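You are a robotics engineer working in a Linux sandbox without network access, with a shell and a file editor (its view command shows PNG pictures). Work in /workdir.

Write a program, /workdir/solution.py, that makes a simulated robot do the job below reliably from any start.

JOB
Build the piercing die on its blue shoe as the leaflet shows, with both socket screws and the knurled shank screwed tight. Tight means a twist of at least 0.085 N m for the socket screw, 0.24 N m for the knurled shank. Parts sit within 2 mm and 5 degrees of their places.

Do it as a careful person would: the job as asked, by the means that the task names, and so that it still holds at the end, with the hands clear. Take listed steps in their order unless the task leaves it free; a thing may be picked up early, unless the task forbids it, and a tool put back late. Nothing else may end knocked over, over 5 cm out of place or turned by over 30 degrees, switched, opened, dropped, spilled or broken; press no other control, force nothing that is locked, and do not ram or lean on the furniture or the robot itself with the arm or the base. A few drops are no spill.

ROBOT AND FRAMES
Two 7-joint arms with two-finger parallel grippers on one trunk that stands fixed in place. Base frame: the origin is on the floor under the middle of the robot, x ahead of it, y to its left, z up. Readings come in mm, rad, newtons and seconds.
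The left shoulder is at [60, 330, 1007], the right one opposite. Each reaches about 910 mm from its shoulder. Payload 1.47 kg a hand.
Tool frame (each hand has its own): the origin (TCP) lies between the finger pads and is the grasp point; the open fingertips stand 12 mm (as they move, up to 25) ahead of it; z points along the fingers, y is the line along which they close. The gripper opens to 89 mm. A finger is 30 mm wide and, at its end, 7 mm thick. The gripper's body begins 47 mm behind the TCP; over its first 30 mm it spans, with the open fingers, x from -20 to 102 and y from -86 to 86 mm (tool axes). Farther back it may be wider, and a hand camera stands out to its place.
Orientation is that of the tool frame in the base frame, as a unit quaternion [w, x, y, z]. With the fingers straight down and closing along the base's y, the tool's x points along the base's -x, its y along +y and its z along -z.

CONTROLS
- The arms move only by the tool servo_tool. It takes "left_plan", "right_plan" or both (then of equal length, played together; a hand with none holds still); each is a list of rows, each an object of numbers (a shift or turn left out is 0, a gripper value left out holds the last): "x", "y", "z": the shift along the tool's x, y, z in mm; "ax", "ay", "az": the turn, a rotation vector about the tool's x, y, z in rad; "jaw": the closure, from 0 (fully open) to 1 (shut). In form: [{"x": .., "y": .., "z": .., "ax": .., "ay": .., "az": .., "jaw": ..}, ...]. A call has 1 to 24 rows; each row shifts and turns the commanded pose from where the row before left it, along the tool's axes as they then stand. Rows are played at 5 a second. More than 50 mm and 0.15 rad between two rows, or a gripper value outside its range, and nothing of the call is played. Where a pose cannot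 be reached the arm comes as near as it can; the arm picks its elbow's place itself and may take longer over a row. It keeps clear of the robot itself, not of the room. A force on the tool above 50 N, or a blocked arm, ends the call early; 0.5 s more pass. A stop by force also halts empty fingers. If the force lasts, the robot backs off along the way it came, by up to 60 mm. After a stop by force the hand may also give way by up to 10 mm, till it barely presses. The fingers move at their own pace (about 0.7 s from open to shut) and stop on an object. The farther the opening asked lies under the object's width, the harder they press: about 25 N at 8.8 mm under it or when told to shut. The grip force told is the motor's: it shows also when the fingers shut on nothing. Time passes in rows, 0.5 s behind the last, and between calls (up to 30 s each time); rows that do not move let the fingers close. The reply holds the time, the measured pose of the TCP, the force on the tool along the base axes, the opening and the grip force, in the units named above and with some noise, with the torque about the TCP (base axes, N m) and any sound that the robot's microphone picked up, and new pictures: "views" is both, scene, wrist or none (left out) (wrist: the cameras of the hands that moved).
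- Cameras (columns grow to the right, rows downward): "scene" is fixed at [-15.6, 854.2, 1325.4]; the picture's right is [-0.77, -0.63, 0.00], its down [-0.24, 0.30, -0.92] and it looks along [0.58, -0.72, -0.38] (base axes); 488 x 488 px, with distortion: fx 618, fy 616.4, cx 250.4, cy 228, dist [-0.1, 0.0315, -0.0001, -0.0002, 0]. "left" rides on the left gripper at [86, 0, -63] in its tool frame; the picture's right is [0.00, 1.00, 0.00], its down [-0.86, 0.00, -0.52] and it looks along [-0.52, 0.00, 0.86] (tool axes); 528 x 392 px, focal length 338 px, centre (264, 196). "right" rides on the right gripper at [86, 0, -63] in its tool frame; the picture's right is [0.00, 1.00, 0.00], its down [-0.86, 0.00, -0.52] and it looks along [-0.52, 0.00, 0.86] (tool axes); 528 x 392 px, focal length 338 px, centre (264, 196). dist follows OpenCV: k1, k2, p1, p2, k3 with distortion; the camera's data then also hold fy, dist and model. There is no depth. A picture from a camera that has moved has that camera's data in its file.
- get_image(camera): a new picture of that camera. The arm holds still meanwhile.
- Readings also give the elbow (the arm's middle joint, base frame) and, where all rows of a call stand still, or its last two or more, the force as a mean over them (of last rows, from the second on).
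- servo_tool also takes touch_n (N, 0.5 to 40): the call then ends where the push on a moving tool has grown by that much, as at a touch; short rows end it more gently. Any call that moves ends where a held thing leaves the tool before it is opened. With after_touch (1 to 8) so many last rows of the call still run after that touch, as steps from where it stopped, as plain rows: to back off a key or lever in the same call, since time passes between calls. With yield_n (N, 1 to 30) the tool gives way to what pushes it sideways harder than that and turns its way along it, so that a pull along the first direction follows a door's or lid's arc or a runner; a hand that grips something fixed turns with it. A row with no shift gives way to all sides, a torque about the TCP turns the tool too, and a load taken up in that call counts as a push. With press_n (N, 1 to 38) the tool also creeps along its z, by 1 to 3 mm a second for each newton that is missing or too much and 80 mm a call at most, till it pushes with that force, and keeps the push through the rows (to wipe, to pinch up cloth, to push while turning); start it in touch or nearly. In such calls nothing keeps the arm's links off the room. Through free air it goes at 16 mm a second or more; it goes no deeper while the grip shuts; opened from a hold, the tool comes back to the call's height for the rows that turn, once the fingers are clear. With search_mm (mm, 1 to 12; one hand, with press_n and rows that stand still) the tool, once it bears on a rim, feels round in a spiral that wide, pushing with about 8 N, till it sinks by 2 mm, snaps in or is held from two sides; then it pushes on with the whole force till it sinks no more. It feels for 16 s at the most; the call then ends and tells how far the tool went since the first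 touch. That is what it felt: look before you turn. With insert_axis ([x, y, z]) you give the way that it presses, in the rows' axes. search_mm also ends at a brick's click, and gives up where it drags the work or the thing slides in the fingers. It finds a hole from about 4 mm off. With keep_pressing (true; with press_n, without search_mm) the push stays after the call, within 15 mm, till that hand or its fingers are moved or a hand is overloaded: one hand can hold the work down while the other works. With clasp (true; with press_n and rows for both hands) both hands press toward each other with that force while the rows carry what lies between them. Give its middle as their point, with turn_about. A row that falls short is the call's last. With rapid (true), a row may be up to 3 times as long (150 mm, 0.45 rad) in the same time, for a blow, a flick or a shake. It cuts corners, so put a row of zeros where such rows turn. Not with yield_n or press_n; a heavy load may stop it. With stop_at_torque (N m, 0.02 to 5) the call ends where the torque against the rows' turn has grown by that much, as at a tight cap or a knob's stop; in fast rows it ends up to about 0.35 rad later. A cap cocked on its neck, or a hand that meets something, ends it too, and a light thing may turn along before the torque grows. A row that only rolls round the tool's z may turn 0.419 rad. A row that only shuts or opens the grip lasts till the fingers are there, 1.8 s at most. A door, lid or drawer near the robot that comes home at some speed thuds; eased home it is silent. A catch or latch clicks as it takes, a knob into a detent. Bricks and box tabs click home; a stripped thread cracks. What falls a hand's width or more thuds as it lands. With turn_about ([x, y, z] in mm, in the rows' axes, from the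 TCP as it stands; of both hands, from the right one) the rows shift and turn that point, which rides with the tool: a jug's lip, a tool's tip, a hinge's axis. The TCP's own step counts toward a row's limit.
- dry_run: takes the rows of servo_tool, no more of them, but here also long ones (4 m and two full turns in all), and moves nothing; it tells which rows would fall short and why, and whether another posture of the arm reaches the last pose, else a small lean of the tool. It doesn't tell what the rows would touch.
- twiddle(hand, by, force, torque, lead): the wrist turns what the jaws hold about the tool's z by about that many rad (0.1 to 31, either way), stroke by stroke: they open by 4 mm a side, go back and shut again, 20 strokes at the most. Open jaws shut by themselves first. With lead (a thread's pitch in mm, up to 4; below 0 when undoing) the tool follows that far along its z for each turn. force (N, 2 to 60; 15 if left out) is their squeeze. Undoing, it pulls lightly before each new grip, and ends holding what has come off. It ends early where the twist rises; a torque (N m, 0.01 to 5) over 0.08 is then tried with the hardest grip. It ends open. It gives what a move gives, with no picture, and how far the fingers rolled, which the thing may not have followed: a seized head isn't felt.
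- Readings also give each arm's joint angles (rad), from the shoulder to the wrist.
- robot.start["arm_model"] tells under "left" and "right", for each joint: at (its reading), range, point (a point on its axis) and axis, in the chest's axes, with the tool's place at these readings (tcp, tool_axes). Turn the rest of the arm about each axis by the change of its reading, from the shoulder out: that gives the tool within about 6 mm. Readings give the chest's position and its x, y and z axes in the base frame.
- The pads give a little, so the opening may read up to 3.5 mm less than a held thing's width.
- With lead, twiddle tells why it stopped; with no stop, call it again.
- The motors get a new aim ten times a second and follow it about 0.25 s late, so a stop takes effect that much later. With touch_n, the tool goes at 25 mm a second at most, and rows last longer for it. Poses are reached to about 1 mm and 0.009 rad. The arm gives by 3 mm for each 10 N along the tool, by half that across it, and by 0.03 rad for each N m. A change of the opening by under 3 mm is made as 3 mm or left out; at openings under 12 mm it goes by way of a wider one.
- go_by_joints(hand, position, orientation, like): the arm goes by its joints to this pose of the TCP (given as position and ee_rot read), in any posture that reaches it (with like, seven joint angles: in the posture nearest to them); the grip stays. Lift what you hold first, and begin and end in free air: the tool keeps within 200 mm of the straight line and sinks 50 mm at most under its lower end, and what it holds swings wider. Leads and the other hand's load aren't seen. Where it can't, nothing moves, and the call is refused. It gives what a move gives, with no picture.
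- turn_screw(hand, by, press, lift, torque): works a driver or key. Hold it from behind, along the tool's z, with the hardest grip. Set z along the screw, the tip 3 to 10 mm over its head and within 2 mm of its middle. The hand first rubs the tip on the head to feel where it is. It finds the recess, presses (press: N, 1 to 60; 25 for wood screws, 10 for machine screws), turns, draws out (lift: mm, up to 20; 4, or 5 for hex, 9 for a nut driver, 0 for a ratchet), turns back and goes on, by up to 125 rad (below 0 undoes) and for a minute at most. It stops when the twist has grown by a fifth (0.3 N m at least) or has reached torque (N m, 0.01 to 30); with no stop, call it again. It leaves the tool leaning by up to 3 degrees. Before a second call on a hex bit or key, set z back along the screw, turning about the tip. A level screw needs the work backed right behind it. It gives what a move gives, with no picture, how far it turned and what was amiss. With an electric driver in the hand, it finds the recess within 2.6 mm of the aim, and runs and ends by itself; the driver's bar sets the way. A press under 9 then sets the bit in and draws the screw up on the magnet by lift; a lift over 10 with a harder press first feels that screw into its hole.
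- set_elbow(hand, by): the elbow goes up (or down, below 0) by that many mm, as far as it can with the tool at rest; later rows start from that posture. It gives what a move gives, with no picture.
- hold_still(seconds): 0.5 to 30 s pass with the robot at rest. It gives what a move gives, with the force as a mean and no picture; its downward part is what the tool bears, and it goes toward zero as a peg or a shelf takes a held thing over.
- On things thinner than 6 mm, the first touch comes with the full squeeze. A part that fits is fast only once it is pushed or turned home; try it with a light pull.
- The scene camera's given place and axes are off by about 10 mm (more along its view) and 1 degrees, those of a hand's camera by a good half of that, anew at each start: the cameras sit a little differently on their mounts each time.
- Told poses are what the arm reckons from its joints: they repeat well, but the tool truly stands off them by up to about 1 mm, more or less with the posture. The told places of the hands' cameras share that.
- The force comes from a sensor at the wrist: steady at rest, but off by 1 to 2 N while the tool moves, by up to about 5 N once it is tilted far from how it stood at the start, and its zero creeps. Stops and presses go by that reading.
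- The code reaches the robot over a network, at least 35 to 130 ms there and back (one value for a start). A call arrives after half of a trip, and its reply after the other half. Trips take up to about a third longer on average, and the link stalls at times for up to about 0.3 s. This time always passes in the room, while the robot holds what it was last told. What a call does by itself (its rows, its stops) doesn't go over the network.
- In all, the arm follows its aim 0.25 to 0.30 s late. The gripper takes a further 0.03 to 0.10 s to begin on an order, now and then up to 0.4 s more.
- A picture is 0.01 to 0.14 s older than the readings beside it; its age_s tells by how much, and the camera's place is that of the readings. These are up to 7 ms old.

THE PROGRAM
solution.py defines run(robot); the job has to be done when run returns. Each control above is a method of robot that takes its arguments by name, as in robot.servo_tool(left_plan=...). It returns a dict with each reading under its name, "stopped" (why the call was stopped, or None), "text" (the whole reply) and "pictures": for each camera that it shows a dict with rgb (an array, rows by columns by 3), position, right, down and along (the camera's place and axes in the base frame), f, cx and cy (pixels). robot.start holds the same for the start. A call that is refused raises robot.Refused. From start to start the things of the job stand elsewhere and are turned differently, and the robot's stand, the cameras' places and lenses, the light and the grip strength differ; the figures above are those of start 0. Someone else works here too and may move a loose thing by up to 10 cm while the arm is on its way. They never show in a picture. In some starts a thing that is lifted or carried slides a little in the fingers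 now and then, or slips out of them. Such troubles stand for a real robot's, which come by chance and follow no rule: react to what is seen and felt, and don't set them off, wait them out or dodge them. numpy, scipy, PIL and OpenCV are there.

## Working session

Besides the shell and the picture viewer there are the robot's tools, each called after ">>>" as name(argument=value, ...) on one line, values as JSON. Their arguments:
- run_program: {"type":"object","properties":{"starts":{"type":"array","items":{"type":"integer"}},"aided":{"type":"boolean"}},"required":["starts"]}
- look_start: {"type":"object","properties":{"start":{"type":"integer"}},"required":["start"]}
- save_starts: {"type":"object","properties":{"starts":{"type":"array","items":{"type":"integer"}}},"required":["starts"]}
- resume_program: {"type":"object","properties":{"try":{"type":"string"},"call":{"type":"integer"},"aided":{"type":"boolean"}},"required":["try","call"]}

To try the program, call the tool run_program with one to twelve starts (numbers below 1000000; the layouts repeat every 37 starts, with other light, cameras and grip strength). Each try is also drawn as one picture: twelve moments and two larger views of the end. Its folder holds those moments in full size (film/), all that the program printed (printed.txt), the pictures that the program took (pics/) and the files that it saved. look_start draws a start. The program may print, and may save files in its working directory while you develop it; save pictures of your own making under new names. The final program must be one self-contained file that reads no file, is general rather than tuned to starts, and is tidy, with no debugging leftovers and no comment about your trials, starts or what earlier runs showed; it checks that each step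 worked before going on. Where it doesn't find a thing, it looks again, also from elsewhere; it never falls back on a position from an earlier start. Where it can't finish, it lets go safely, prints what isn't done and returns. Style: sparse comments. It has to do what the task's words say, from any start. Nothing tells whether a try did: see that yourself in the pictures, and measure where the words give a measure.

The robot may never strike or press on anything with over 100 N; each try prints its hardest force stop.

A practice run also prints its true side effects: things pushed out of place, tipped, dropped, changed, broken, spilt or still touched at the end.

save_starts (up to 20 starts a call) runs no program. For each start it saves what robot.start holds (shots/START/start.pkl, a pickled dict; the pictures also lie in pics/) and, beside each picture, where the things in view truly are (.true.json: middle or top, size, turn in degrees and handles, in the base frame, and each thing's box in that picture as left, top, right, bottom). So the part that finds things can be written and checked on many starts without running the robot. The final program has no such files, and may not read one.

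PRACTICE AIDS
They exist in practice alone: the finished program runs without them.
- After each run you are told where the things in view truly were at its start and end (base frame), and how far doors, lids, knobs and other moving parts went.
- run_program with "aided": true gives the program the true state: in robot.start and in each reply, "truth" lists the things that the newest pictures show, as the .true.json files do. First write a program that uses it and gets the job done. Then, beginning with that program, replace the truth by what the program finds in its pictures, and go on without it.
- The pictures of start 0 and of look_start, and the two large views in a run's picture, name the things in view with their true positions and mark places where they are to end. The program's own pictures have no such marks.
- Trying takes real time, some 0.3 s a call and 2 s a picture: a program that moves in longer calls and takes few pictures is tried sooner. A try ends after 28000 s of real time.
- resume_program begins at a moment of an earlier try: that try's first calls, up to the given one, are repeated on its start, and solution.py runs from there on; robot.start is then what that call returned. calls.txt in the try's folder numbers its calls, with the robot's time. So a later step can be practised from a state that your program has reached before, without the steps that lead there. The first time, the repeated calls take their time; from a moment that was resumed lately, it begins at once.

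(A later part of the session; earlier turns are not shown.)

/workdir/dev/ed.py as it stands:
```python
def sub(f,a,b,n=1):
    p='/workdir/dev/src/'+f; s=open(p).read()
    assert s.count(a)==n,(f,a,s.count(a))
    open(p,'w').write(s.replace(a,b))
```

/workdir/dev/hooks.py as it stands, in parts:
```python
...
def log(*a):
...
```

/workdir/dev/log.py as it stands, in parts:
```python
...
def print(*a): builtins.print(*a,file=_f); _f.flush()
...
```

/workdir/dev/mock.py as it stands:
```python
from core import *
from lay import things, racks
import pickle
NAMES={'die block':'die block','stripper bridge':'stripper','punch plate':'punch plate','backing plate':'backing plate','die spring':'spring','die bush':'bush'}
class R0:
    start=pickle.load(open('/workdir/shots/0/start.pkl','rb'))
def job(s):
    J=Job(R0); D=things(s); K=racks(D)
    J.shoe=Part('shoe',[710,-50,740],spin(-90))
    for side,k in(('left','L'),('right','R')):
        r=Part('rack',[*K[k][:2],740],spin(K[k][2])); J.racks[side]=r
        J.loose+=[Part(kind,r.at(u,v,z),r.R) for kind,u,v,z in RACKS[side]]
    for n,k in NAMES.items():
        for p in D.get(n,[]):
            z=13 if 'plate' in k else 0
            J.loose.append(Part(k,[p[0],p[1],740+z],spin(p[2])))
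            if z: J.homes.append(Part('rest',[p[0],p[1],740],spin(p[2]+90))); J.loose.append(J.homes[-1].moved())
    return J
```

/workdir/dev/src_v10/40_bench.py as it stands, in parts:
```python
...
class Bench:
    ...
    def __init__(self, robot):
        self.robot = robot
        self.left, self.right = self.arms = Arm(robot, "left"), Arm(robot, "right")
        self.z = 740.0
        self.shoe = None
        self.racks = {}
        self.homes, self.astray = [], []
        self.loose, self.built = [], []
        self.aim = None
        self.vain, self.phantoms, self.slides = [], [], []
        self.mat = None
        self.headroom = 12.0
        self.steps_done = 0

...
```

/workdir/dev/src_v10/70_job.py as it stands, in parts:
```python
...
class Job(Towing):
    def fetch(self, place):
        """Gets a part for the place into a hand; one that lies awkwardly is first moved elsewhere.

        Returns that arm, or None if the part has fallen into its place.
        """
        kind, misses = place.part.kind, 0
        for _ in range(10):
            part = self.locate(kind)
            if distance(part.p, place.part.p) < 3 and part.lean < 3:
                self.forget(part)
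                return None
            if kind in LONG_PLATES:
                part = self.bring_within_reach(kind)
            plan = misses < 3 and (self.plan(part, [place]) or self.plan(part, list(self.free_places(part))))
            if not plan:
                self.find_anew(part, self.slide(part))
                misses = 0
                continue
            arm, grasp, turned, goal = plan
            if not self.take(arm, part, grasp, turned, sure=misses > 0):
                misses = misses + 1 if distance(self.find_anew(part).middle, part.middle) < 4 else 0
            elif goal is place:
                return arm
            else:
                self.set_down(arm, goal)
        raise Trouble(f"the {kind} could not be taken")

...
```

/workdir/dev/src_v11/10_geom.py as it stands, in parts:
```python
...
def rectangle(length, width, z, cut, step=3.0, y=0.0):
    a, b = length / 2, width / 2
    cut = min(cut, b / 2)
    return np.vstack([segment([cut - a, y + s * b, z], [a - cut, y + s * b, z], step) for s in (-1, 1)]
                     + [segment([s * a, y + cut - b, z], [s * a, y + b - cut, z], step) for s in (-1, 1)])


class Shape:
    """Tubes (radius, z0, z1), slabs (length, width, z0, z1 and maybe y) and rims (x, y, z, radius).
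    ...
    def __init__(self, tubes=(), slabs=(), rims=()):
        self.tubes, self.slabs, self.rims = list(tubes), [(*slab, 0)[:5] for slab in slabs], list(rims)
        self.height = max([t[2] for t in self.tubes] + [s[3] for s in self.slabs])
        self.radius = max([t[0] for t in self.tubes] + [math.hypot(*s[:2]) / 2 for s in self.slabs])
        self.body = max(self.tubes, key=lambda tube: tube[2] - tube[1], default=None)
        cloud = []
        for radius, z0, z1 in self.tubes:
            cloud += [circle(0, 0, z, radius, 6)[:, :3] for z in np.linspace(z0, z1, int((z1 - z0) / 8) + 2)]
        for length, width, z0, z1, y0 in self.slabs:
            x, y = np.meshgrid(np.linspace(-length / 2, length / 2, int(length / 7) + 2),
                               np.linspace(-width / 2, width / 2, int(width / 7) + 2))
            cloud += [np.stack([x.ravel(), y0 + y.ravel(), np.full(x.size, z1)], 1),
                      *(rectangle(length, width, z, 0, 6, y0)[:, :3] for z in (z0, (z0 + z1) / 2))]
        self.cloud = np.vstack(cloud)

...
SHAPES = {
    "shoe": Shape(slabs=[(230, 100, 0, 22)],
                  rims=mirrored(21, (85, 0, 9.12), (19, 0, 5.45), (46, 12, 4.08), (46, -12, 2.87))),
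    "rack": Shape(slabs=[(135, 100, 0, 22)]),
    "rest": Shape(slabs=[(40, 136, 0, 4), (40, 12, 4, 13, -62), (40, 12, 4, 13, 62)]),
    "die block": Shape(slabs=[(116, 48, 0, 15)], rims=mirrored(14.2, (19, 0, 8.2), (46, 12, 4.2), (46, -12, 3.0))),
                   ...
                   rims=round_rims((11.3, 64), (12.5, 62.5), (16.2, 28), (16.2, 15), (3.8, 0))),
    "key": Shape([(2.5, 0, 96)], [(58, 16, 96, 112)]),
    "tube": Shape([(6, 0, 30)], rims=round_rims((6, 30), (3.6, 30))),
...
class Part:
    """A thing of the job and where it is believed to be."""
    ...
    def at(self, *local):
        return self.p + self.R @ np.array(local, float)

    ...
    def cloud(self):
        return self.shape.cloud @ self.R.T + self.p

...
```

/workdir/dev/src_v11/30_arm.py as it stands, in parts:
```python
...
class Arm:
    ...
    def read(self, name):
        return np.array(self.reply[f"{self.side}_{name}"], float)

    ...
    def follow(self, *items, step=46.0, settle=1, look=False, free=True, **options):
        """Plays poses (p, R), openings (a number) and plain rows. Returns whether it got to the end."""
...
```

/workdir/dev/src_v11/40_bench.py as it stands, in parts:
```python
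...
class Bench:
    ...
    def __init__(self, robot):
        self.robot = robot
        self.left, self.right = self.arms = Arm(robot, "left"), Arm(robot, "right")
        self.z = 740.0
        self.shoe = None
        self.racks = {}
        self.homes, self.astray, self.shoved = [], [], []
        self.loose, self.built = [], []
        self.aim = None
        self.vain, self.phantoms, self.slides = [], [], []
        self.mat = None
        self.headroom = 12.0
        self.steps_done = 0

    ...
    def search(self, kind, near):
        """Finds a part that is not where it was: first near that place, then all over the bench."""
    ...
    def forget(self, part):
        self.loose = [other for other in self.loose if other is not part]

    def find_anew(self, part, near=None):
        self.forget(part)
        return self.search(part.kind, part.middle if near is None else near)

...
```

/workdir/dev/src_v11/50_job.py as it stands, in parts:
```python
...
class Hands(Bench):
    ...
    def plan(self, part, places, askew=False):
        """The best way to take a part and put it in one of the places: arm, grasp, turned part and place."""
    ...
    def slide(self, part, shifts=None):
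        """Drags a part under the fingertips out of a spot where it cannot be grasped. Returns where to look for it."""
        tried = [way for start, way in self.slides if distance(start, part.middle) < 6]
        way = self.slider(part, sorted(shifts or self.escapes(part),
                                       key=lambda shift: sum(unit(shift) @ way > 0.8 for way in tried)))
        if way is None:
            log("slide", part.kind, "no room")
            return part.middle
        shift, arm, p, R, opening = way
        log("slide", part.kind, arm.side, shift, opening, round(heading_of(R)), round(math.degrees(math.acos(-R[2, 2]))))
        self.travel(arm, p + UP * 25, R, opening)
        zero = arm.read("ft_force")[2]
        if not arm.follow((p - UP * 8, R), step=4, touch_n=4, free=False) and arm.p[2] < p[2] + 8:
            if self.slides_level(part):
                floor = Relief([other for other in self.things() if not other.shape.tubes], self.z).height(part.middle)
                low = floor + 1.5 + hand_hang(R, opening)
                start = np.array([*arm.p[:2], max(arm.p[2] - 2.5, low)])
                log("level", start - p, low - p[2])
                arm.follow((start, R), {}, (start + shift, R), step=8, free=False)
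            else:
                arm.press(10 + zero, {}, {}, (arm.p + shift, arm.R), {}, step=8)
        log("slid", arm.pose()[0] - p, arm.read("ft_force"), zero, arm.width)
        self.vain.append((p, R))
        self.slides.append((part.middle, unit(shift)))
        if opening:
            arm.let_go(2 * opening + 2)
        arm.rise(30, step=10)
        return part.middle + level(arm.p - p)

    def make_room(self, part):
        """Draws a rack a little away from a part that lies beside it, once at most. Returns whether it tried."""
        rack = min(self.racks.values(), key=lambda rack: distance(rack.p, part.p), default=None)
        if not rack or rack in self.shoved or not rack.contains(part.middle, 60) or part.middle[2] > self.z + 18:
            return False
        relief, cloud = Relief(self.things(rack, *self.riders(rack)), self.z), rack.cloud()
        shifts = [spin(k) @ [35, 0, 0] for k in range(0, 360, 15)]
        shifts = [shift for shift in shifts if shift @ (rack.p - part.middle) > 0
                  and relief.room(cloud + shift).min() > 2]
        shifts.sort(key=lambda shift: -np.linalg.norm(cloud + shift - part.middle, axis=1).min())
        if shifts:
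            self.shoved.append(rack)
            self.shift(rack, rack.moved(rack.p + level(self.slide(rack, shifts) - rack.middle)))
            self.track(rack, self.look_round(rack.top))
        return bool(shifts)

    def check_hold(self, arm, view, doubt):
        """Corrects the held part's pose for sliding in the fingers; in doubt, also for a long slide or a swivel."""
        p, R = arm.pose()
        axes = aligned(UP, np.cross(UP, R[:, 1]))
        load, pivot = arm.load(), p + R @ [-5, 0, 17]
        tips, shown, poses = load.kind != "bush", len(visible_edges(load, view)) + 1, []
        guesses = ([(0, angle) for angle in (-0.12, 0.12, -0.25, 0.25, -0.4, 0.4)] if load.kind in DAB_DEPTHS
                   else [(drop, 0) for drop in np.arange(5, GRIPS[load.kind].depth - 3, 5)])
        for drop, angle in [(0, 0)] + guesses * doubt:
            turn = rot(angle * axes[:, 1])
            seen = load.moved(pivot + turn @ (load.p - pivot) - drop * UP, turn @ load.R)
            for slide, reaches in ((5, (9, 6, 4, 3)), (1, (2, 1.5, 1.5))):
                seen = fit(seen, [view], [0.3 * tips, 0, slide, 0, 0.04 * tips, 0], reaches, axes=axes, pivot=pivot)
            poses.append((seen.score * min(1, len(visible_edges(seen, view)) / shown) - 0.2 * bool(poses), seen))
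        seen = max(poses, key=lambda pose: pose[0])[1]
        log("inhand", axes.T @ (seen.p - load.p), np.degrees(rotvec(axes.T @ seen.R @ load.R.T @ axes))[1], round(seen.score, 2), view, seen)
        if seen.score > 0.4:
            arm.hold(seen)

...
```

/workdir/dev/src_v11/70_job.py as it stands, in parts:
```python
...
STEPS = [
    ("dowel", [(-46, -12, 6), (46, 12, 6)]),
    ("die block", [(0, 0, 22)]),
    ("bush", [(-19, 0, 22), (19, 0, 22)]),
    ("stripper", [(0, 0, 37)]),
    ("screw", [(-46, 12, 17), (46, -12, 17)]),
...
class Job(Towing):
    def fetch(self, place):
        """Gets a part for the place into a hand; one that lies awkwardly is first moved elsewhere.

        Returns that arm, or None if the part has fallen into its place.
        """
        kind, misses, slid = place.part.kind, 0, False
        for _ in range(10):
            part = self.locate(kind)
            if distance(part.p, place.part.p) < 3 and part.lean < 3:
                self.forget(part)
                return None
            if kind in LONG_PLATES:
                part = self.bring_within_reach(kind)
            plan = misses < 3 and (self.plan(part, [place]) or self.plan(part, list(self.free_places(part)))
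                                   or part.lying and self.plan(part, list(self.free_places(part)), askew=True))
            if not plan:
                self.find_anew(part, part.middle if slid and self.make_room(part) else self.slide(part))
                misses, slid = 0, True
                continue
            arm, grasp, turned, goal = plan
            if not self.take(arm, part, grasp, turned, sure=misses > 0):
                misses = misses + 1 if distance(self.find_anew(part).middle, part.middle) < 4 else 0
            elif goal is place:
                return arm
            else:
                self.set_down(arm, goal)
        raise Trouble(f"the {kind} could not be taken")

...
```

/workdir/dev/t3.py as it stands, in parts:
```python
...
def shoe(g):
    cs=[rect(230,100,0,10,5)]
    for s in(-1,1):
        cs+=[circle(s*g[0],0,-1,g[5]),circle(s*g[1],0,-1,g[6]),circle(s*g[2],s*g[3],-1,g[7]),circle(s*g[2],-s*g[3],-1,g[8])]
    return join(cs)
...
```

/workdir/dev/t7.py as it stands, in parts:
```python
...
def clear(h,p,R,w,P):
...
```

```bash
cd /workdir/runs; python3 - <<'E'
import re,glob,collections
for d in sorted(glob.glob('030_*')):
    L=[l for l in open(d+'/log.txt') if not re.search(r'spot |guess|socket|track',l)]
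    out=[]
    for i,l in enumerate(L):
        w=l.split()
        if len(w)>4 and w[2]=='plan' and w[-1]!='none':
            nn=0
            while L[i-1-nn].split()[-1]=='none': nn+=1
            res=[x.split()[2] for x in L[i+1:i+7] if len(x.split())>2 and x.split()[2] in('shut','vain','found','TROUBLE','FETCHED')]
            if nn==2: out.append((w[0],w[3],res[:3]))
    print(d,out)
E
grep -v -E "spot |guess|socket" 030_start212/log.txt | awk '$1>=440' | cut -c1-170 | tail -90
```

```text
030_start212 [('755', 'punch', ['shut', 'TROUBLE', 'TROUBLE'])]
030_start213 [('253', 'screw', ['shut', 'found', 'shut']), ('530', 'punch', ['shut', 'found', 'shut'])]
030_start214 [('59', 'dowel', ['shut', 'found', 'shut']), ('100', 'dowel', ['shut', 'found']), ('223', 'screw', ['shut', 'vain', 'found']), ('233', 'screw', ['shut', 'found', 'shut']), ('279', 'screw', ['shut', 'vain', 'found']), ('622', 'punch', ['shut', 'found', 'shut'])]
030_start215 [('201', 'screw', ['shut', 'vain', 'found']), ('210', 'screw', ['shut', 'vain', 'found']), ('218', 'screw', ['shut', 'vain', 'found']), ('430', 'punch', ['shut', 'found']), ('613', 'punch', ['shut', 'found'])]
030_start216 [('43', 'dowel', ['shut', 'vain', 'found']), ('62', 'dowel', ['shut', 'vain', 'found']), ('70', 'dowel', ['shut', 'vain', 'found']), ('91', 'dowel', ['shut', 'found', 'shut']), ('209', 'screw', ['vain', 'found']), ('214', 'screw', ['vain', 'found']), ('229', 'screw', ['shut', 'found']), ('568', 'punch', ['shut', 'found'])]
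030_start217 [('159', 'screw', ['found']), ('163', 'screw', ['shut', 'vain', 'found']), ('173', 'screw', ['found', 'shut']), ('185', 'screw', ['shut', 'vain', 'found']), ('387', 'punch', ['shut', 'TROUBLE', 'found'])]
030_start218 [('174', 'screw', ['shut', 'vain', 'found']), ('464', 'punch', ['shut', 'found', 'shut']), ('500', 'punch', ['shut', 'found']), ('549', 'punch', ['found', 'shut', 'FETCHED'])]
030_start219 []
 616  1586 plan punch none 
 616  1586 slide punch right [-31.18 -25.06  -0.  ] 6.5 7 53 
 619  1602 slid [-27.68 -22.    -3.  ] [1.3 1.7 9.1] -0.1 9.3 
 624  1613 track rack [-0.05 -0.06  0.  ] -0.0 0.96 0.96 
 624  1613 found punch [ 678.66 -203.21  745.98] [-0.99 -0.15  0.06] -171.5 T[[679,-203,746,-64,87],[688,-314,765,-86,1]] 
 624  1613 plan punch right 30 9 1.0 11.0 7.3 
 625  1618 seen punch [0.06 0.15 0.  ] 0.04 score 0.55 #278
 628  1624 shut 13.4 19.6 [-0.7 -0.6 -0.1] [ 0.63 -0.03  0.24] 
 629  1625 FETCHED punch T[[679,-203,770,-63,87],[688,-314,765,-86,1]] 
 630  1628 untwist right [ 0.66  0.24 -0.46  2.37 -0.03 -0.43  0.14] -> [-0.31  0.48  0.3   1.49  0.27  0.98 -0.83] 
 634  1636 DROP row punch rack [ 717.71 -299.38  785.73] 68 
 637  1643 track rack [0.19 0.29 0.  ] 0.0 0.92 0.92 
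 637  1643 found punch [ 703.44 -269.92  766.76] [-1.   -0.01  0.02] 176.1 T[[704,-270,767,-90,90],[687,-315,765,-86,5]] 
 637  1643 plan punch none 
 637  1643 plan punch right 45 1 3.0 1.3 10.9 
 638  1648 seen punch [ 0.14 -0.07  0.  ] -0.18 score 0.61 #282
 641  1653 shut 9.9 20.6 [-0.5 -1.5  2.8] [-0.07 -0.56  1.12] 
 649  1670 found punch [ 640.56 -460.22  745.98] [-0.98  0.21  0.06] 167.7 T[[641,-460,746,-104,87],[687,-315,765,-86,5]] 
 649  1670 plan punch right 30 -12 1.0 11.0 7.3 
 650  1674 seen punch [ 0.15 -0.05  0.  ] -0.02 score 0.41 #286
 653  1680 shut 13.4 19.6 [-0.1 -0.3  0.7] [-0.16 -0.15  0.34] 
 654  1681 FETCHED punch T[[641,-460,769,-102,86],[687,-315,765,-86,5]] 
 657  1688 DROP row punch round [ 657.13 -381.09  781.15] 39 
 660  1695 track rack [ 0.13 -0.28  0.  ] -0.0 0.91 0.91 
 660  1695 found punch [ 633.24 -381.58  745.98] [-0.99 -0.09  0.06] -174.8 T[[633,-382,746,-88,87],[687,-315,765,-86,5]] 
 660  1695 plan punch right 30 5 1.0 10.9 7.3 
 661  1700 seen punch [ 0.11 -0.    0.  ] -0.09 score 0.59 #290
 664  1706 shut 13.4 19.8 [-0.4 -0.6  0.3] [-0.01 -0.12  0.34] 
 665  1707 FETCHED punch T[[633,-382,770,-88,87],[687,-315,765,-86,5]] 
 668  1715 DROP row punch rack [ 698.64 -261.04  784.7 ] 19 
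 670  1721 untwist right [ 1.19  0.3  -0.97  2.13  0.43  0.34 -0.16] -> [ 0.1   0.01  0.01  2.5   0.   -0.1  -0.  ] 
 673  1726 track rack [-0.2   0.09  0.  ] 0.0 0.96 0.96 
 676  1734 found punch [ 730.21 -183.13  745.78] [-0.68  0.73  0.11] 99.4 T[[730,-183,746,47,87],[687,-315,765,-86,5]] 
 676  1734 plan punch none 
 676  1734 plan punch none 
 676  1734 plan punch none 
 676  1734 slide punch right [  4.49 -19.49   0.  ] 6.5 -47 8 
 679  1749 slid [  7.72 -15.2   -3.16] [-0.1  1.7  8.5] 0.3 9.3 
 683  1759 untwist right [-0.28  0.33  0.6   2.   -0.65  0.35  0.61] -> [ 0.19  0.13  0.    2.39 -0.   -0.16  0.  ] 
 686  1763 track rack [0.15 0.03 0.  ] -0.1 0.81 0.81 
 686  1763 found punch [ 736.13 -197.07  745.98] [-0.69  0.72  0.06] 133.8 T[[736,-197,746,47,87],[687,-315,765,-86,5]] 
 686  1763 plan punch none 
 686  1763 plan punch none 
 686  1763 plan punch none 
 686  1763 slide punch right [ 13.85 -14.43   0.  ] 0 30 50 
 689  1779 slid [14.54 -9.84 -0.37] [-1.9  2.1 10.1] -0.3 0.0 
 693  1787 track rack [-0.   -0.05  0.  ] 0.1 0.97 0.97 
 693  1787 found punch [ 747.45 -210.38  745.98] [-0.68  0.73  0.06] 132.7 T[[748,-210,746,48,87],[687,-315,765,-86,5]] 
 693  1787 plan punch none 
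 693  1787 plan punch right 90 -47 1.0 3.2 10.9 
 694  1796 seen punch [-0.05  0.24  0.  ] 0.12 score 0.78 #303
 697  1801 shut 14.1 20.2 [ 0.5 -1.   0.5] [-0.    0.11  0.37] 
 705  1818 found punch [ 640.87 -457.44  745.98] [-0.97  0.22  0.06] 167.3 T[[641,-457,746,97,87],[687,-315,765,-86,5]] 
 705  1818 plan punch right 30 -13 1.0 11.0 7.3 
 706  1823 seen punch [-0.08  0.13  0.  ] 0.01 score 0.42 #307
 709  1828 shut 13.4 20.2 [-0.2 -0.7  0.5] [0.23 0.78 0.44] 
 710  1830 FETCHED punch T[[641,-457,770,95,87],[687,-315,765,-86,5]] 
 711  1832 untwist right [-0.64  0.14  0.48  2.51  0.19 -0.48 -0.18] -> [ 0.64  0.37 -0.36  1.67 -0.27  0.88  0.08] 
 715  1841 DROP row punch channel [ 680.71 -191.23  761.05] 21 
 718  1848 track rack [-0.09  0.01  0.  ] -0.0 0.95 0.95 
 718  1848 found punch [ 671.62 -194.37  745.98] [-1.   -0.06  0.06] -176.3 T[[672,-194,746,-104,87],[687,-315,765,-86,5]] 
 718  1848 plan punch right 30 4 1.0 7.0 7.3 
 719  1853 seen punch [0.29 0.13 0.  ] -0.18 score 0.67 #311
 722  1858 shut 13.4 20.7 [-0.2 -0.4  0.4] [0.17 0.59 0.14] 
 723  1859 FETCHED punch T[[671,-194,770,-105,86],[687,-315,765,-86,5]] 
 726  1866 DROP row punch rack [ 718.56 -344.55  782.58] 6 
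 729  1873 track rack [0.08 0.3  0.  ] -0.1 0.91 0.91 
 729  1873 found punch [ 711.16 -343.49  767.93] [-0.99  0.12  0.07] 160.9 T[[711,-344,768,-114,87],[687,-315,765,-86,5]] 
 729  1873 plan punch none 
 729  1873 plan punch right 36 -7 3.0 4.5 9.8 
 730  1878 seen punch [ 0.19 -0.04  0.  ] -0.15 score 0.47 #315
 733  1883 shut 9.9 19.9 [-0.3 -0.9  0.3] [0.06 0.66 0.41] 
 742  1905 found punch [ 579.91 -219.34  758.83] [0. 0. 1.] -0.9 T[[580,-219,759,-93,0],[687,-314,765,-86,4]] 
 742  1905 plan punch right 12 14 0.0 11.0 9.7 
 743  1909 seen punch [ 0.6  -0.07  0.  ] 0.0 score 0.76 #319
 746  1914 shut 14.1 20.1 [ 0.3 -0.8  0.2] [-0.08 -0.26  0.17] 
 747  1915 FETCHED punch T[[580,-220,783,-93,0],[687,-314,765,-86,4]] 
 750  1922 DROP row punch rack [ 713.16 -293.99  785.05] 16 
 752  1928 untwist right [-0.46  0.23  0.63  2.11 -0.57  0.33  0.56] -> [ 0.05  0.04  0.    2.48 -0.   -0.14  0.  ] 
 755  1933 track rack [-0.05 -0.42  0.  ] 0.0 0.97 0.97 
 755  1933 found punch [ 687.03 -294.79  767.32] [-0.65  0.75 -0.08] -6.1 T[[688,-295,768,42,87],[687,-314,765,-86,4]] 
 755  1933 plan punch none 
 755  1933 plan punch none 
 755  1933 plan punch right 144 86 5.62 9.1 10.3 
 756  1940 seen punch [ 0.27 -0.42  0.  ] 0.11 score 0.52 #323
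 759  1946 shut 12.8 19.7 [-0.6 -0.3  4.3] [1.02 0.47 3.85] 
 760  1947 TROUBLE the punch slipped out of the fingers 
 760  1947 TROUBLE SKIP punch the punch slipped out of the fingers 
 761  1950 untwist right [-0.99  1.08  1.26  1.41 -0.15  1.17 -1.48] -> [-0.17 -0.13 -0.01  2.22  0.06  0.79 -0.22] 
 765  1958 end real 6675.7 cpu 298.09 
```

```bash
cd /workdir/dev; cat ed.py; cat t12.py; python3 - <<'E'
from ed import sub
import re
s=open('src/50_job.py').read()
a=s.index('    def make_room'); b=s.index('    def check_hold')
open('src/50_job.py','w').write(s[:a]+s[b:])
sub('70_job.py','''kind, misses, slid = place.part.kind, 0, False''','''kind, misses = place.part.kind, 0''')
sub('70_job.py','''                self.find_anew(part, part.middle if slid and self.make_room(part) else self.slide(part))
                misses, slid = 0, True
''','''                self.find_anew(part, self.slide(part))
                misses = 0
''')
sub('40_bench.py','self.homes, self.astray, self.shoved = [], [], []','self.homes, self.astray = [], []')
sub('50_job.py','arm.follow((start, R), {}, (start + shift, R), step=8, free=False)','arm.follow((start, R), {}, (start + shift, R), step=5, touch_n=20, free=False)')
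sub('10_geom.py','''            cloud += [np.stack([x.ravel(), y0 + y.ravel(), np.full(x.size, z1)], 1),
                      *(rectangle(length, width, z, 0, 6, y0)[:, :3] for z in (z0, (z0 + z1) / 2))]
''','''            # A hand that comes from above cannot get under an overhang, so its sides go all the way down.
            heights = (*np.arange(0, z0 - 5, 8), z0, (z0 + z1) / 2)
            cloud += [np.stack([x.ravel(), y0 + y.ravel(), np.full(x.size, z1)], 1),
                      *(rectangle(length, width, z, 0, 6, y0)[:, :3] for z in heights)]
''')
sub('10_geom.py','[(58, 16, 96, 112)]','[(62, 20, 96, 112)]')
E
grep -n '"key"' src/*.py; nproc; (time python3 t12.py "[26,3,14]") 2>&1 | tail -80 | cut -c1-200
```

```text
def sub(f,a,b,n=1):
    p='/workdir/dev/src/'+f; s=open(p).read()
    assert s.count(a)==n,(f,a,s.count(a))
    open(p,'w').write(s.replace(a,b))
import mock, core, time
from mock import *
G=core.__dict__
MSG=[]
def _log(*a):
    if a[0] in('plan','strokes','TROUBLE','tow','untwist') and VERB: print('  ',*[x for x in a if not isinstance(x,(Part,View))])
    if a[0]=='TROUBLE': MSG.append(str(a[1]))
    if a[0]=='plan' and len(a)>5 and min(a[-2:])<4: MSG.append(f'{a[1]} {a[-2]:.0f} {a[-1]:.0f}')
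G['log']=_log
def _fit(part,*a,**k):
    r=part.moved(); r.score=0.8; return r
G['fit']=_fit; G['visible_edges']=lambda *a,**k: [0]*50
class Bot:
    def __init__(s,J):
        s.q={}; s.sw=0; s.J=J; s.t=0; s.n=0; s.pose={}; s.w={'left':88.8,'right':88.8}; s.str=0
        for a in J.arms:
            s.pose[a.side]=(np.array([540,410.*a.sign,980]),pointing(0,15)); a.robot=s; s.q[a.side]=a.natural(*s.pose[a.side])
        for a in J.arms: a.reply=s.reply(); a.resync(); a.parked=True
    def reply(s,stopped=None):
        r={'stopped':stopped,'text':'','t':s.t}
        for k,(p,R) in s.pose.items():
            x,y,z,w=Rotation.from_matrix(R).as_quat()
            r.update({k+'_joint angles':s.q[k],k+'_position':p,k+'_ee_rot':[w,x,y,z],k+'_width':s.w[k],k+'_ft_force':[0,0,0],k+'_torque':[0,0,1.0*bool(stopped)],k+'_grasp_force':0})
        return r
    def servo_tool(s,left_plan=None,right_plan=None,**o):
        side='left' if left_plan else 'right'; rows=left_plan or right_plan; assert 1<=len(rows)<=24
        arm=getattr(s.J,side); p,R=s.pose[side]; s.n+=1; s.t+=0.65; k=3 if o.get('rapid') else 1
        fr=sys._getframe(1); names=[]
        while fr: names.append(fr.f_code.co_name); fr=fr.f_back
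        if 'stop_at_torque' in o and sys._getframe(2).f_locals['part'].turns>4: s.t+=1; s.w[side]=GRIPS[s.kind].width; return s.reply('torque grew')
        pts=s.J.cloud() if 'travel' in names or 'park' in names else None
        for row in rows:
            d=np.array([row.get(c,0) for c in('x','y','z')]); t=np.array([row.get(c,0) for c in('ax','ay','az')])
            assert np.linalg.norm(d)<=50*k and np.linalg.norm(t)<=0.15*k,row
            q=arm.chain.track(s.q[side],[(p,R),(p+R@d,R@rot(t))])
            if q is None:
                MSG.append(f'SHORT {s.kind} {names[2:5]}'); s.pose[side]=(p,R); r=s.reply(); r['text']='out of reach'; return r
            s.q[side]=q
            p=p+R@d; R=R@rot(t); s.t+=max(0.2,np.linalg.norm(d)/25 if 'touch_n' in o else 0)
            if 'jaw' in row:
                s.w[side]=88.8*(1-row['jaw']); s.t+=0.3
                if row['jaw']==1 and('take' in names or 'tighten' in names): s.w[side]=GRIPS['rest' if 'put_back' in names else s.kind].width
            if arm.spare_reach(p,R)<0: MSG.append(f'reach {s.kind} {names[2:4]} {arm.spare_reach(p,R):.0f}')
            if abs(arm.roll(p,R))>165: MSG.append(f'roll {s.kind}')
            if pts is not None and np.linalg.norm((R@d)[:2])>1:
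                c=arm.clearance(p,R,s.w[side],pts)
                if c<8: MSG.append(f'clear {s.kind} {c:.0f}')
        s.pose[side]=(p,R); stop=None
        if ('tow' in names and o.get('touch_n')==4) or 'press_home' in names and 'touch_n' in o: s.pose[side]=(p+UP*5,R); stop='touch'
        return s.reply(stop)
def _gbj(s,hand,position,orientation,like):
    arm=getattr(s.J,hand); w,x,y,z=orientation; R=Rotation.from_quat([x,y,z,w]).as_matrix(); q=np.array(like); p=np.array(position)
    for _ in range(40): q,m=arm.chain.step(q,p,R)
    if m>0.005: MSG.append('swing miss')
    s.q[hand]=q; s.pose[hand]=(p,R); s.t+=3; s.n+=1; s.sw+=1; return s.reply()
Bot.go_by_joints=_gbj
Arm.view=lambda s:None
G['is_seated']=lambda *a:True
def _search(s,kind,near):
    s.look_round(near)
    if kind=='rest':
        h=min(s.homes,key=lambda h:distance(h.p,near)); first=not hasattr(h,'seen') and MOVE; h.seen=1
        s.next=h.moved(h.p+np.sign(h.p[1]+50)*abs(h.R[1,1])/h.R[1,1]*h.R[:,1]*(MOVE if first else 0))
    s.loose.insert(0,s.next); return s.next
MOVE=int(sys.argv[2]) if len(sys.argv)>2 else 0
Bench.search=_search
_bd=Towing.best_drag
_tow=Towing.tow
def tow(s,plate):
    arm=s.nearer_arm(plate.p); outward = plate if plate.R[1, 0] * arm.sign > 0 else plate.moved(R=plate.R @ spin(180))
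    m,_,last=s.best_drag(arm,outward,plate,1)
    if m<7 and s.rest_under(plate):
        push=s.best_drag(arm,outward,plate,-1)
        if push[0]>m+1: last=push[2]; MSG.append('PUSH '+plate.kind)
    s.next=last; return _tow(s,plate)
Towing.tow=tow
Job.survey=lambda s:None
_inst=Job.install
def inst(s,seat): s.robot.kind=seat.kind; _inst(s,seat)
Job.install=inst
if __name__=='__main__':
  S=eval(sys.argv[1]); VERB=len(S)==1
  for s in S:
    J=job(s); B=J.robot=Bot(J); B.kind='tow'; MSG.clear(); t=time.time()
    for k,n in(('spring',2),('bush',2)):
        while sum(p.kind==k for p in J.loose)<n: J.loose.append(Part(k,[540+30*len(J.loose)%90,-420+(k=='bush')*40,740])); MSG.append('added')
    if not any(p.kind=='shank' for p in J.loose): print('?')
    try: J.build()
    except Trouble as e: MSG.append('FAIL '+str(e))
    print(s,'t=%.0f n=%d sw=%d cpu %.0f'%(B.t,B.n,B.sw,time.time()-t),list(dict.fromkeys(MSG))[:9],flush=True)
src/10_geom.py:159:    "key": Shape([(2.5, 0, 96)], [(62, 20, 96, 112)]),
src/40_bench.py:10:              ("tube", -30, 30, 22), ("key", -30, 30, 6)],
2
26 t=842 n=368 sw=2 cpu 24 ['PUSH backing plate']
3 t=810 n=354 sw=0 cpu 14 []
14 t=814 n=353 sw=0 cpu 16 ['stripper 4 10']

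real	0m55.063s
user	0m51.885s
sys	0m1.135s
```

```bash
cd /workdir/dev; cat > t37.py <<'E'
import mock, core
from mock import *
G=core.__dict__
OUT=[]
G['log']=lambda *a: OUT.append(a[2:]) if a[0]=='plan' else None
new=SHAPES['key']; old=Shape([(2.5,0,96)],[(58,16,96,112)]); old.cloud=old.cloud[(old.cloud[:,2]>95)|(np.hypot(*old.cloud[:,:2].T)<3)]
for s in range(37):
    res=[]
    for shape in (old,new):
        SHAPES['key']=shape; J=job(s); OUT.clear()
        for a in J.arms: a.parked=True
        for kind,seats in STEPS:
            for local in seats:
                seat=Part(kind,J.shoe.at(*local),J.shoe.R)
                part=next((p for p in J.loose if p.kind==kind),None)
                if kind in('screw','punch') : J.plan(part,[J.seat(seat)])
                if part and kind!='backing plate' or kind=='backing plate': J.forget(part)
                J.built.append(seat)
        res.append([tuple(o[1:2]+o[3:]) for o in OUT])
    print(s,'same' if res[0]==res[1] else f'\n {res[0]}\n {res[1]}',flush=True)
E
python3 t37.py 2>&1 | sed 's/np.float64//g' | cut -c1-200
```

```text
0 
 [(12, 0.0, 11.0, (10.1)), (28, 1.4, 10.9, (10.2)), (12, 0.0, 11.0, (9.7)), (12, 0.0, 11.0, (9.7))]
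 [(12, 0.0, 11.0, (10.1)), (28, 1.4, 10.8, (10.2)), (12, 0.0, 11.0, (9.7)), (12, 0.0, 11.0, (9.7))]
1 
 [(12, 0.0, 11.0, (10.1)), (28, 1.4, 10.8, (10.2)), (12, 0.0, 10.9, (9.7)), (12, 0.0, 11.0, (9.7))]
 [(12, 0.0, 11.0, (10.1)), (28, 1.4, 10.6, (10.2)), (12, 0.0, 10.9, (9.7)), (12, 0.0, 11.0, (9.7))]
2 
 [(12, 0.0, 11.0, (10.1)), (28, 1.4, 10.9, (10.2)), (12, 0.0, 10.9, (9.7)), (12, 0.0, 11.0, (9.7))]
 [(12, 0.0, 11.0, (10.1)), (28, 1.4, 10.7, (10.2)), (12, 0.0, 10.9, (9.7)), (12, 0.0, 11.0, (9.7))]
3 
 [(12, 0.0, 11.0, (10.1)), (28, 1.4, 10.9, (10.2)), (12, 0.0, 11.0, (9.7)), (12, 0.0, 10.9, (9.7))]
 [(12, 0.0, 11.0, (10.1)), (28, 1.4, 10.8, (10.2)), (12, 0.0, 11.0, (9.7)), (12, 0.0, 10.9, (9.7))]
4 
 [(12, 0.0, 11.0, (10.1)), (28, 1.4, 10.7, (10.2)), (12, 0.0, 11.0, (9.7)), (12, 0.0, 11.0, (9.7))]
 [(12, 0.0, 11.0, (10.1)), (28, 1.4, 10.5, (10.2)), (12, 0.0, 11.0, (9.7)), (12, 0.0, 11.0, (9.7))]
5 
 [(12, 0.0, 11.0, (10.1)), (28, 1.4, 10.9, (10.2)), (12, 0.0, 10.9, (9.7)), (12, 0.0, 11.0, (9.7))]
 [(12, 0.0, 11.0, (10.1)), (28, 1.4, 10.7, (10.2)), (12, 0.0, 10.9, (9.7)), (12, 0.0, 11.0, (9.7))]
6 
 [(12, 0.0, 10.9, (10.1)), (28, 1.4, 10.9, (10.2)), (12, 0.0, 11.0, (9.7)), (12, 0.0, 11.0, (9.7))]
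 [(12, 0.0, 10.9, (10.1)), (28, 1.4, 10.8, (10.2)), (12, 0.0, 11.0, (9.7)), (12, 0.0, 11.0, (9.7))]
7 
 [(12, 0.0, 11.0, (10.1)), (28, 1.4, 10.8, (10.2)), (12, 0.0, 10.9, (9.7)), (12, 0.0, 11.0, (9.7))]
 [(12, 0.0, 11.0, (10.1)), (28, 1.4, 10.6, (10.2)), (12, 0.0, 10.9, (9.7)), (12, 0.0, 11.0, (9.7))]
8 
 [(12, 0.0, 11.0, (10.1)), (28, 1.4, 10.9, (10.2)), (12, 0.0, 11.0, (9.7)), (12, 0.0, 11.0, (9.7))]
 [(12, 0.0, 11.0, (10.1)), (28, 1.4, 10.8, (10.2)), (12, 0.0, 11.0, (9.7)), (12, 0.0, 11.0, (9.7))]
9 
 [(12, 0.0, 11.0, (10.1)), (28, 1.4, 10.8, (10.2)), (12, 0.0, 11.0, (9.7)), (12, 0.0, 11.0, (9.7))]
 [(12, 0.0, 11.0, (10.1)), (28, 1.4, 10.7, (10.2)), (12, 0.0, 11.0, (9.7)), (12, 0.0, 11.0, (9.7))]
10 
 [(12, 0.0, 11.0, (10.1)), (28, 1.4, 11.0, (10.2)), (12, 0.0, 11.0, (9.7)), (12, 0.0, 11.0, (9.7))]
 [(12, 0.0, 11.0, (10.1)), (28, 1.4, 10.8, (10.2)), (12, 0.0, 11.0, (9.7)), (12, 0.0, 11.0, (9.7))]
11 
 [(12, 0.0, 11.0, (10.1)), (28, 1.4, 10.9, (10.2)), (12, 0.0, 11.0, (9.7)), (12, 0.0, 10.9, (9.7))]
 [(12, 0.0, 11.0, (10.1)), (28, 1.4, 10.8, (10.2)), (12, 0.0, 11.0, (9.7)), (12, 0.0, 10.9, (9.7))]
12 
 [(12, 0.0, 11.0, (10.1)), (28, 1.4, 10.9, (10.2)), (12, 0.0, 10.9, (9.7)), (12, 0.0, 11.0, (9.7))]
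 [(12, 0.0, 11.0, (10.1)), (28, 1.4, 10.7, (10.2)), (12, 0.0, 10.9, (9.7)), (12, 0.0, 11.0, (9.7))]
13 
 [(12, 0.0, 10.9, (10.1)), (28, 1.4, 10.8, (10.2)), (12, 0.0, 11.0, (9.7)), (12, 0.0, 11.0, (9.7))]
 [(12, 0.0, 10.9, (10.1)), (28, 1.4, 10.7, (10.2)), (12, 0.0, 11.0, (9.7)), (12, 0.0, 11.0, (9.7))]
14 
 [(12, 0.0, 10.9, (10.1)), (28, 1.4, 10.6, (10.2)), (12, 0.0, 11.0, (9.7)), (12, 0.0, 11.0, (9.7))]
 [(12, 0.0, 10.9, (10.1)), (28, 1.4, 10.5, (10.2)), (12, 0.0, 11.0, (9.7)), (12, 0.0, 11.0, (9.7))]
15 
 [(12, 0.0, 11.0, (10.1)), (28, 1.4, 10.8, (10.2)), (12, 0.0, 11.0, (9.7)), (12, 0.0, 11.0, (9.7))]
 [(12, 0.0, 11.0, (10.1)), (28, 1.4, 10.7, (10.2)), (12, 0.0, 11.0, (9.7)), (12, 0.0, 11.0, (9.7))]
16 
 [(12, 0.0, 10.9, (10.1)), (28, 1.4, 10.8, (10.2)), (12, 0.0, 11.0, (9.7)), (12, 0.0, 11.0, (9.7))]
 [(12, 0.0, 10.9, (10.1)), (28, 1.4, 10.7, (10.2)), (12, 0.0, 11.0, (9.7)), (12, 0.0, 11.0, (9.7))]
17 
 [(12, 0.0, 10.9, (10.1)), (28, 1.4, 10.9, (10.2)), (12, 0.0, 11.0, (9.7)), (12, 0.0, 11.0, (9.7))]
 [(12, 0.0, 10.9, (10.1)), (28, 1.4, 10.8, (10.2)), (12, 0.0, 11.0, (9.7)), (12, 0.0, 11.0, (9.7))]
18 
 [(12, 0.0, 10.9, (10.1)), (28, 1.4, 10.9, (10.2)), (12, 0.0, 11.0, (9.7)), (12, 0.0, 11.0, (9.7))]
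 [(12, 0.0, 10.9, (10.1)), (28, 1.4, 10.8, (10.2)), (12, 0.0, 11.0, (9.7)), (12, 0.0, 11.0, (9.7))]
19 
 [(12, 0.0, 11.0, (10.1)), (28, 1.4, 10.8, (10.2)), (12, 0.0, 11.0, (9.7)), (12, 0.0, 11.0, (9.7))]
 [(12, 0.0, 11.0, (10.1)), (28, 1.4, 10.7, (10.2)), (12, 0.0, 11.0, (9.7)), (12, 0.0, 11.0, (9.7))]
20 
 [(12, 0.0, 11.0, (10.1)), (28, 1.4, 10.6, (10.2)), (12, 0.0, 10.9, (9.7)), (12, 0.0, 11.0, (9.7))]
 [(12, 0.0, 11.0, (10.1)), (28, 1.4, 10.5, (10.2)), (12, 0.0, 10.9, (9.7)), (12, 0.0, 11.0, (9.7))]
21 
 [(12, 0.0, 11.0, (10.1)), (28, 1.4, 10.8, (10.2)), (12, 0.0, 11.0, (9.7)), (12, 0.0, 10.9, (9.7))]
 [(12, 0.0, 11.0, (10.1)), (28, 1.4, 10.7, (10.2)), (12, 0.0, 11.0, (9.7)), (12, 0.0, 10.9, (9.7))]
22 
 [(12, 0.0, 11.0, (10.1)), (28, 1.4, 10.9, (10.2)), (12, 0.0, 10.9, (9.7)), (12, 0.0, 11.0, (9.7))]
 [(12, 0.0, 11.0, (10.1)), (28, 1.4, 10.8, (10.2)), (12, 0.0, 10.9, (9.7)), (12, 0.0, 11.0, (9.7))]
23 
 [(12, 0.0, 10.9, (10.1)), (28, 1.4, 11.0, (10.2)), (12, 0.0, 11.0, (9.7)), (12, 0.0, 11.0, (9.7))]
 [(12, 0.0, 10.9, (10.1)), (28, 1.4, 10.9, (10.2)), (12, 0.0, 11.0, (9.7)), (12, 0.0, 11.0, (9.7))]
24 
 [(12, 0.0, 11.0, (10.1)), (28, 1.4, 10.8, (10.2)), (12, 0.0, 11.0, (9.7)), (12, 0.0, 11.0, (9.7))]
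 [(12, 0.0, 11.0, (10.1)), (28, 1.4, 10.6, (10.2)), (12, 0.0, 11.0, (9.7)), (12, 0.0, 11.0, (9.7))]
25 
 [(12, 0.0, 11.0, (10.1)), (28, 1.4, 10.7, (10.2)), (12, 0.0, 11.0, (9.7)), (12, 0.0, 11.0, (9.7))]
 [(12, 0.0, 11.0, (10.1)), (28, 1.4, 10.6, (10.2)), (12, 0.0, 11.0, (9.7)), (12, 0.0, 11.0, (9.7))]
26 
 [(12, 0.0, 11.0, (10.1)), (28, 1.4, 10.9, (10.2)), (12, 0.0, 10.9, (9.7)), (12, 0.0, 11.0, (9.7))]
 [(12, 0.0, 11.0, (10.1)), (28, 1.4, 10.8, (10.2)), (12, 0.0, 10.9, (9.7)), (12, 0.0, 11.0, (9.7))]
27 
 [(12, 0.0, 10.9, (10.1)), (28, 1.4, 10.8, (10.2)), (12, 0.0, 11.0, (9.7)), (12, 0.0, 11.0, (9.7))]
 [(12, 0.0, 10.9, (10.1)), (28, 1.4, 10.7, (10.2)), (12, 0.0, 11.0, (9.7)), (12, 0.0, 11.0, (9.7))]
28 
 [(12, 0.0, 11.0, (10.1)), (28, 1.4, 10.9, (10.2)), (12, 0.0, 11.0, (9.7)), (12, 0.0, 10.9, (9.7))]
 [(12, 0.0, 11.0, (10.1)), (28, 1.4, 10.8, (10.2)), (12, 0.0, 11.0, (9.7)), (12, 0.0, 10.9, (9.7))]
29 
 [(12, 0.0, 10.9, (10.1)), (28, 1.4, 10.8, (10.2)), (12, 0.0, 11.0, (9.7)), (12, 0.0, 11.0, (9.7))]
 [(12, 0.0, 10.9, (10.1)), (28, 1.4, 10.7, (10.2)), (12, 0.0, 11.0, (9.7)), (12, 0.0, 11.0, (9.7))]
30 
 [(12, 0.0, 11.0, (10.1)), (28, 1.4, 10.8, (10.2)), (12, 0.0, 11.0, (9.7)), (12, 0.0, 11.0, (9.7))]
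 [(12, 0.0, 11.0, (10.1)), (28, 1.4, 10.7, (10.2)), (12, 0.0, 11.0, (9.7)), (12, 0.0, 11.0, (9.7))]
31 
 [(12, 0.0, 11.0, (10.1)), (28, 1.4, 10.9, (10.2)), (12, 0.0, 11.0, (9.7)), (12, 0.0, 11.0, (9.7))]
 [(12, 0.0, 11.0, (10.1)), (28, 1.4, 10.8, (10.2)), (12, 0.0, 11.0, (9.7)), (12, 0.0, 11.0, (9.7))]
32 
 [(12, 0.0, 11.0, (10.1)), (28, 1.4, 10.9, (10.2)), (12, 0.0, 11.0, (9.7)), (12, 0.0, 11.0, (9.7))]
 [(12, 0.0, 11.0, (10.1)), (28, 1.4, 10.8, (10.2)), (12, 0.0, 11.0, (9.7)), (12, 0.0, 11.0, (9.7))]
33 
 [(12, 0.0, 11.0, (10.1)), (28, 1.4, 11.0, (10.2)), (12, 0.0, 11.0, (9.7)), (12, 0.0, 11.0, (9.7))]
 [(12, 0.0, 11.0, (10.1)), (28, 1.4, 10.8, (10.2)), (12, 0.0, 11.0, (9.7)), (12, 0.0, 11.0, (9.7))]
34 
 [(12, 0.0, 11.0, (10.1)), (28, 1.4, 10.9, (10.2)), (12, 0.0, 10.9, (9.7)), (12, 0.0, 11.0, (9.7))]
 [(12, 0.0, 11.0, (10.1)), (28, 1.4, 10.8, (10.2)), (12, 0.0, 10.9, (9.7)), (12, 0.0, 11.0, (9.7))]
35 
 [(12, 0.0, 11.0, (10.1)), (28, 1.4, 10.7, (10.2)), (12, 0.0, 11.0, (9.7)), (12, 0.0, 11.0, (9.7))]
 [(12, 0.0, 11.0, (10.1)), (28, 1.4, 10.6, (10.2)), (12, 0.0, 11.0, (9.7)), (12, 0.0, 11.0, (9.7))]
36 
 [(12, 0.0, 10.9, (10.1)), (28, 1.4, 10.9, (10.2)), (12, 0.0, 11.0, (9.7)), (12, 0.0, 11.0, (9.7))]
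 [(12, 0.0, 10.9, (10.1)), (28, 1.4, 10.8, (10.2)), (12, 0.0, 11.0, (9.7)), (12, 0.0, 11.0, (9.7))]
```

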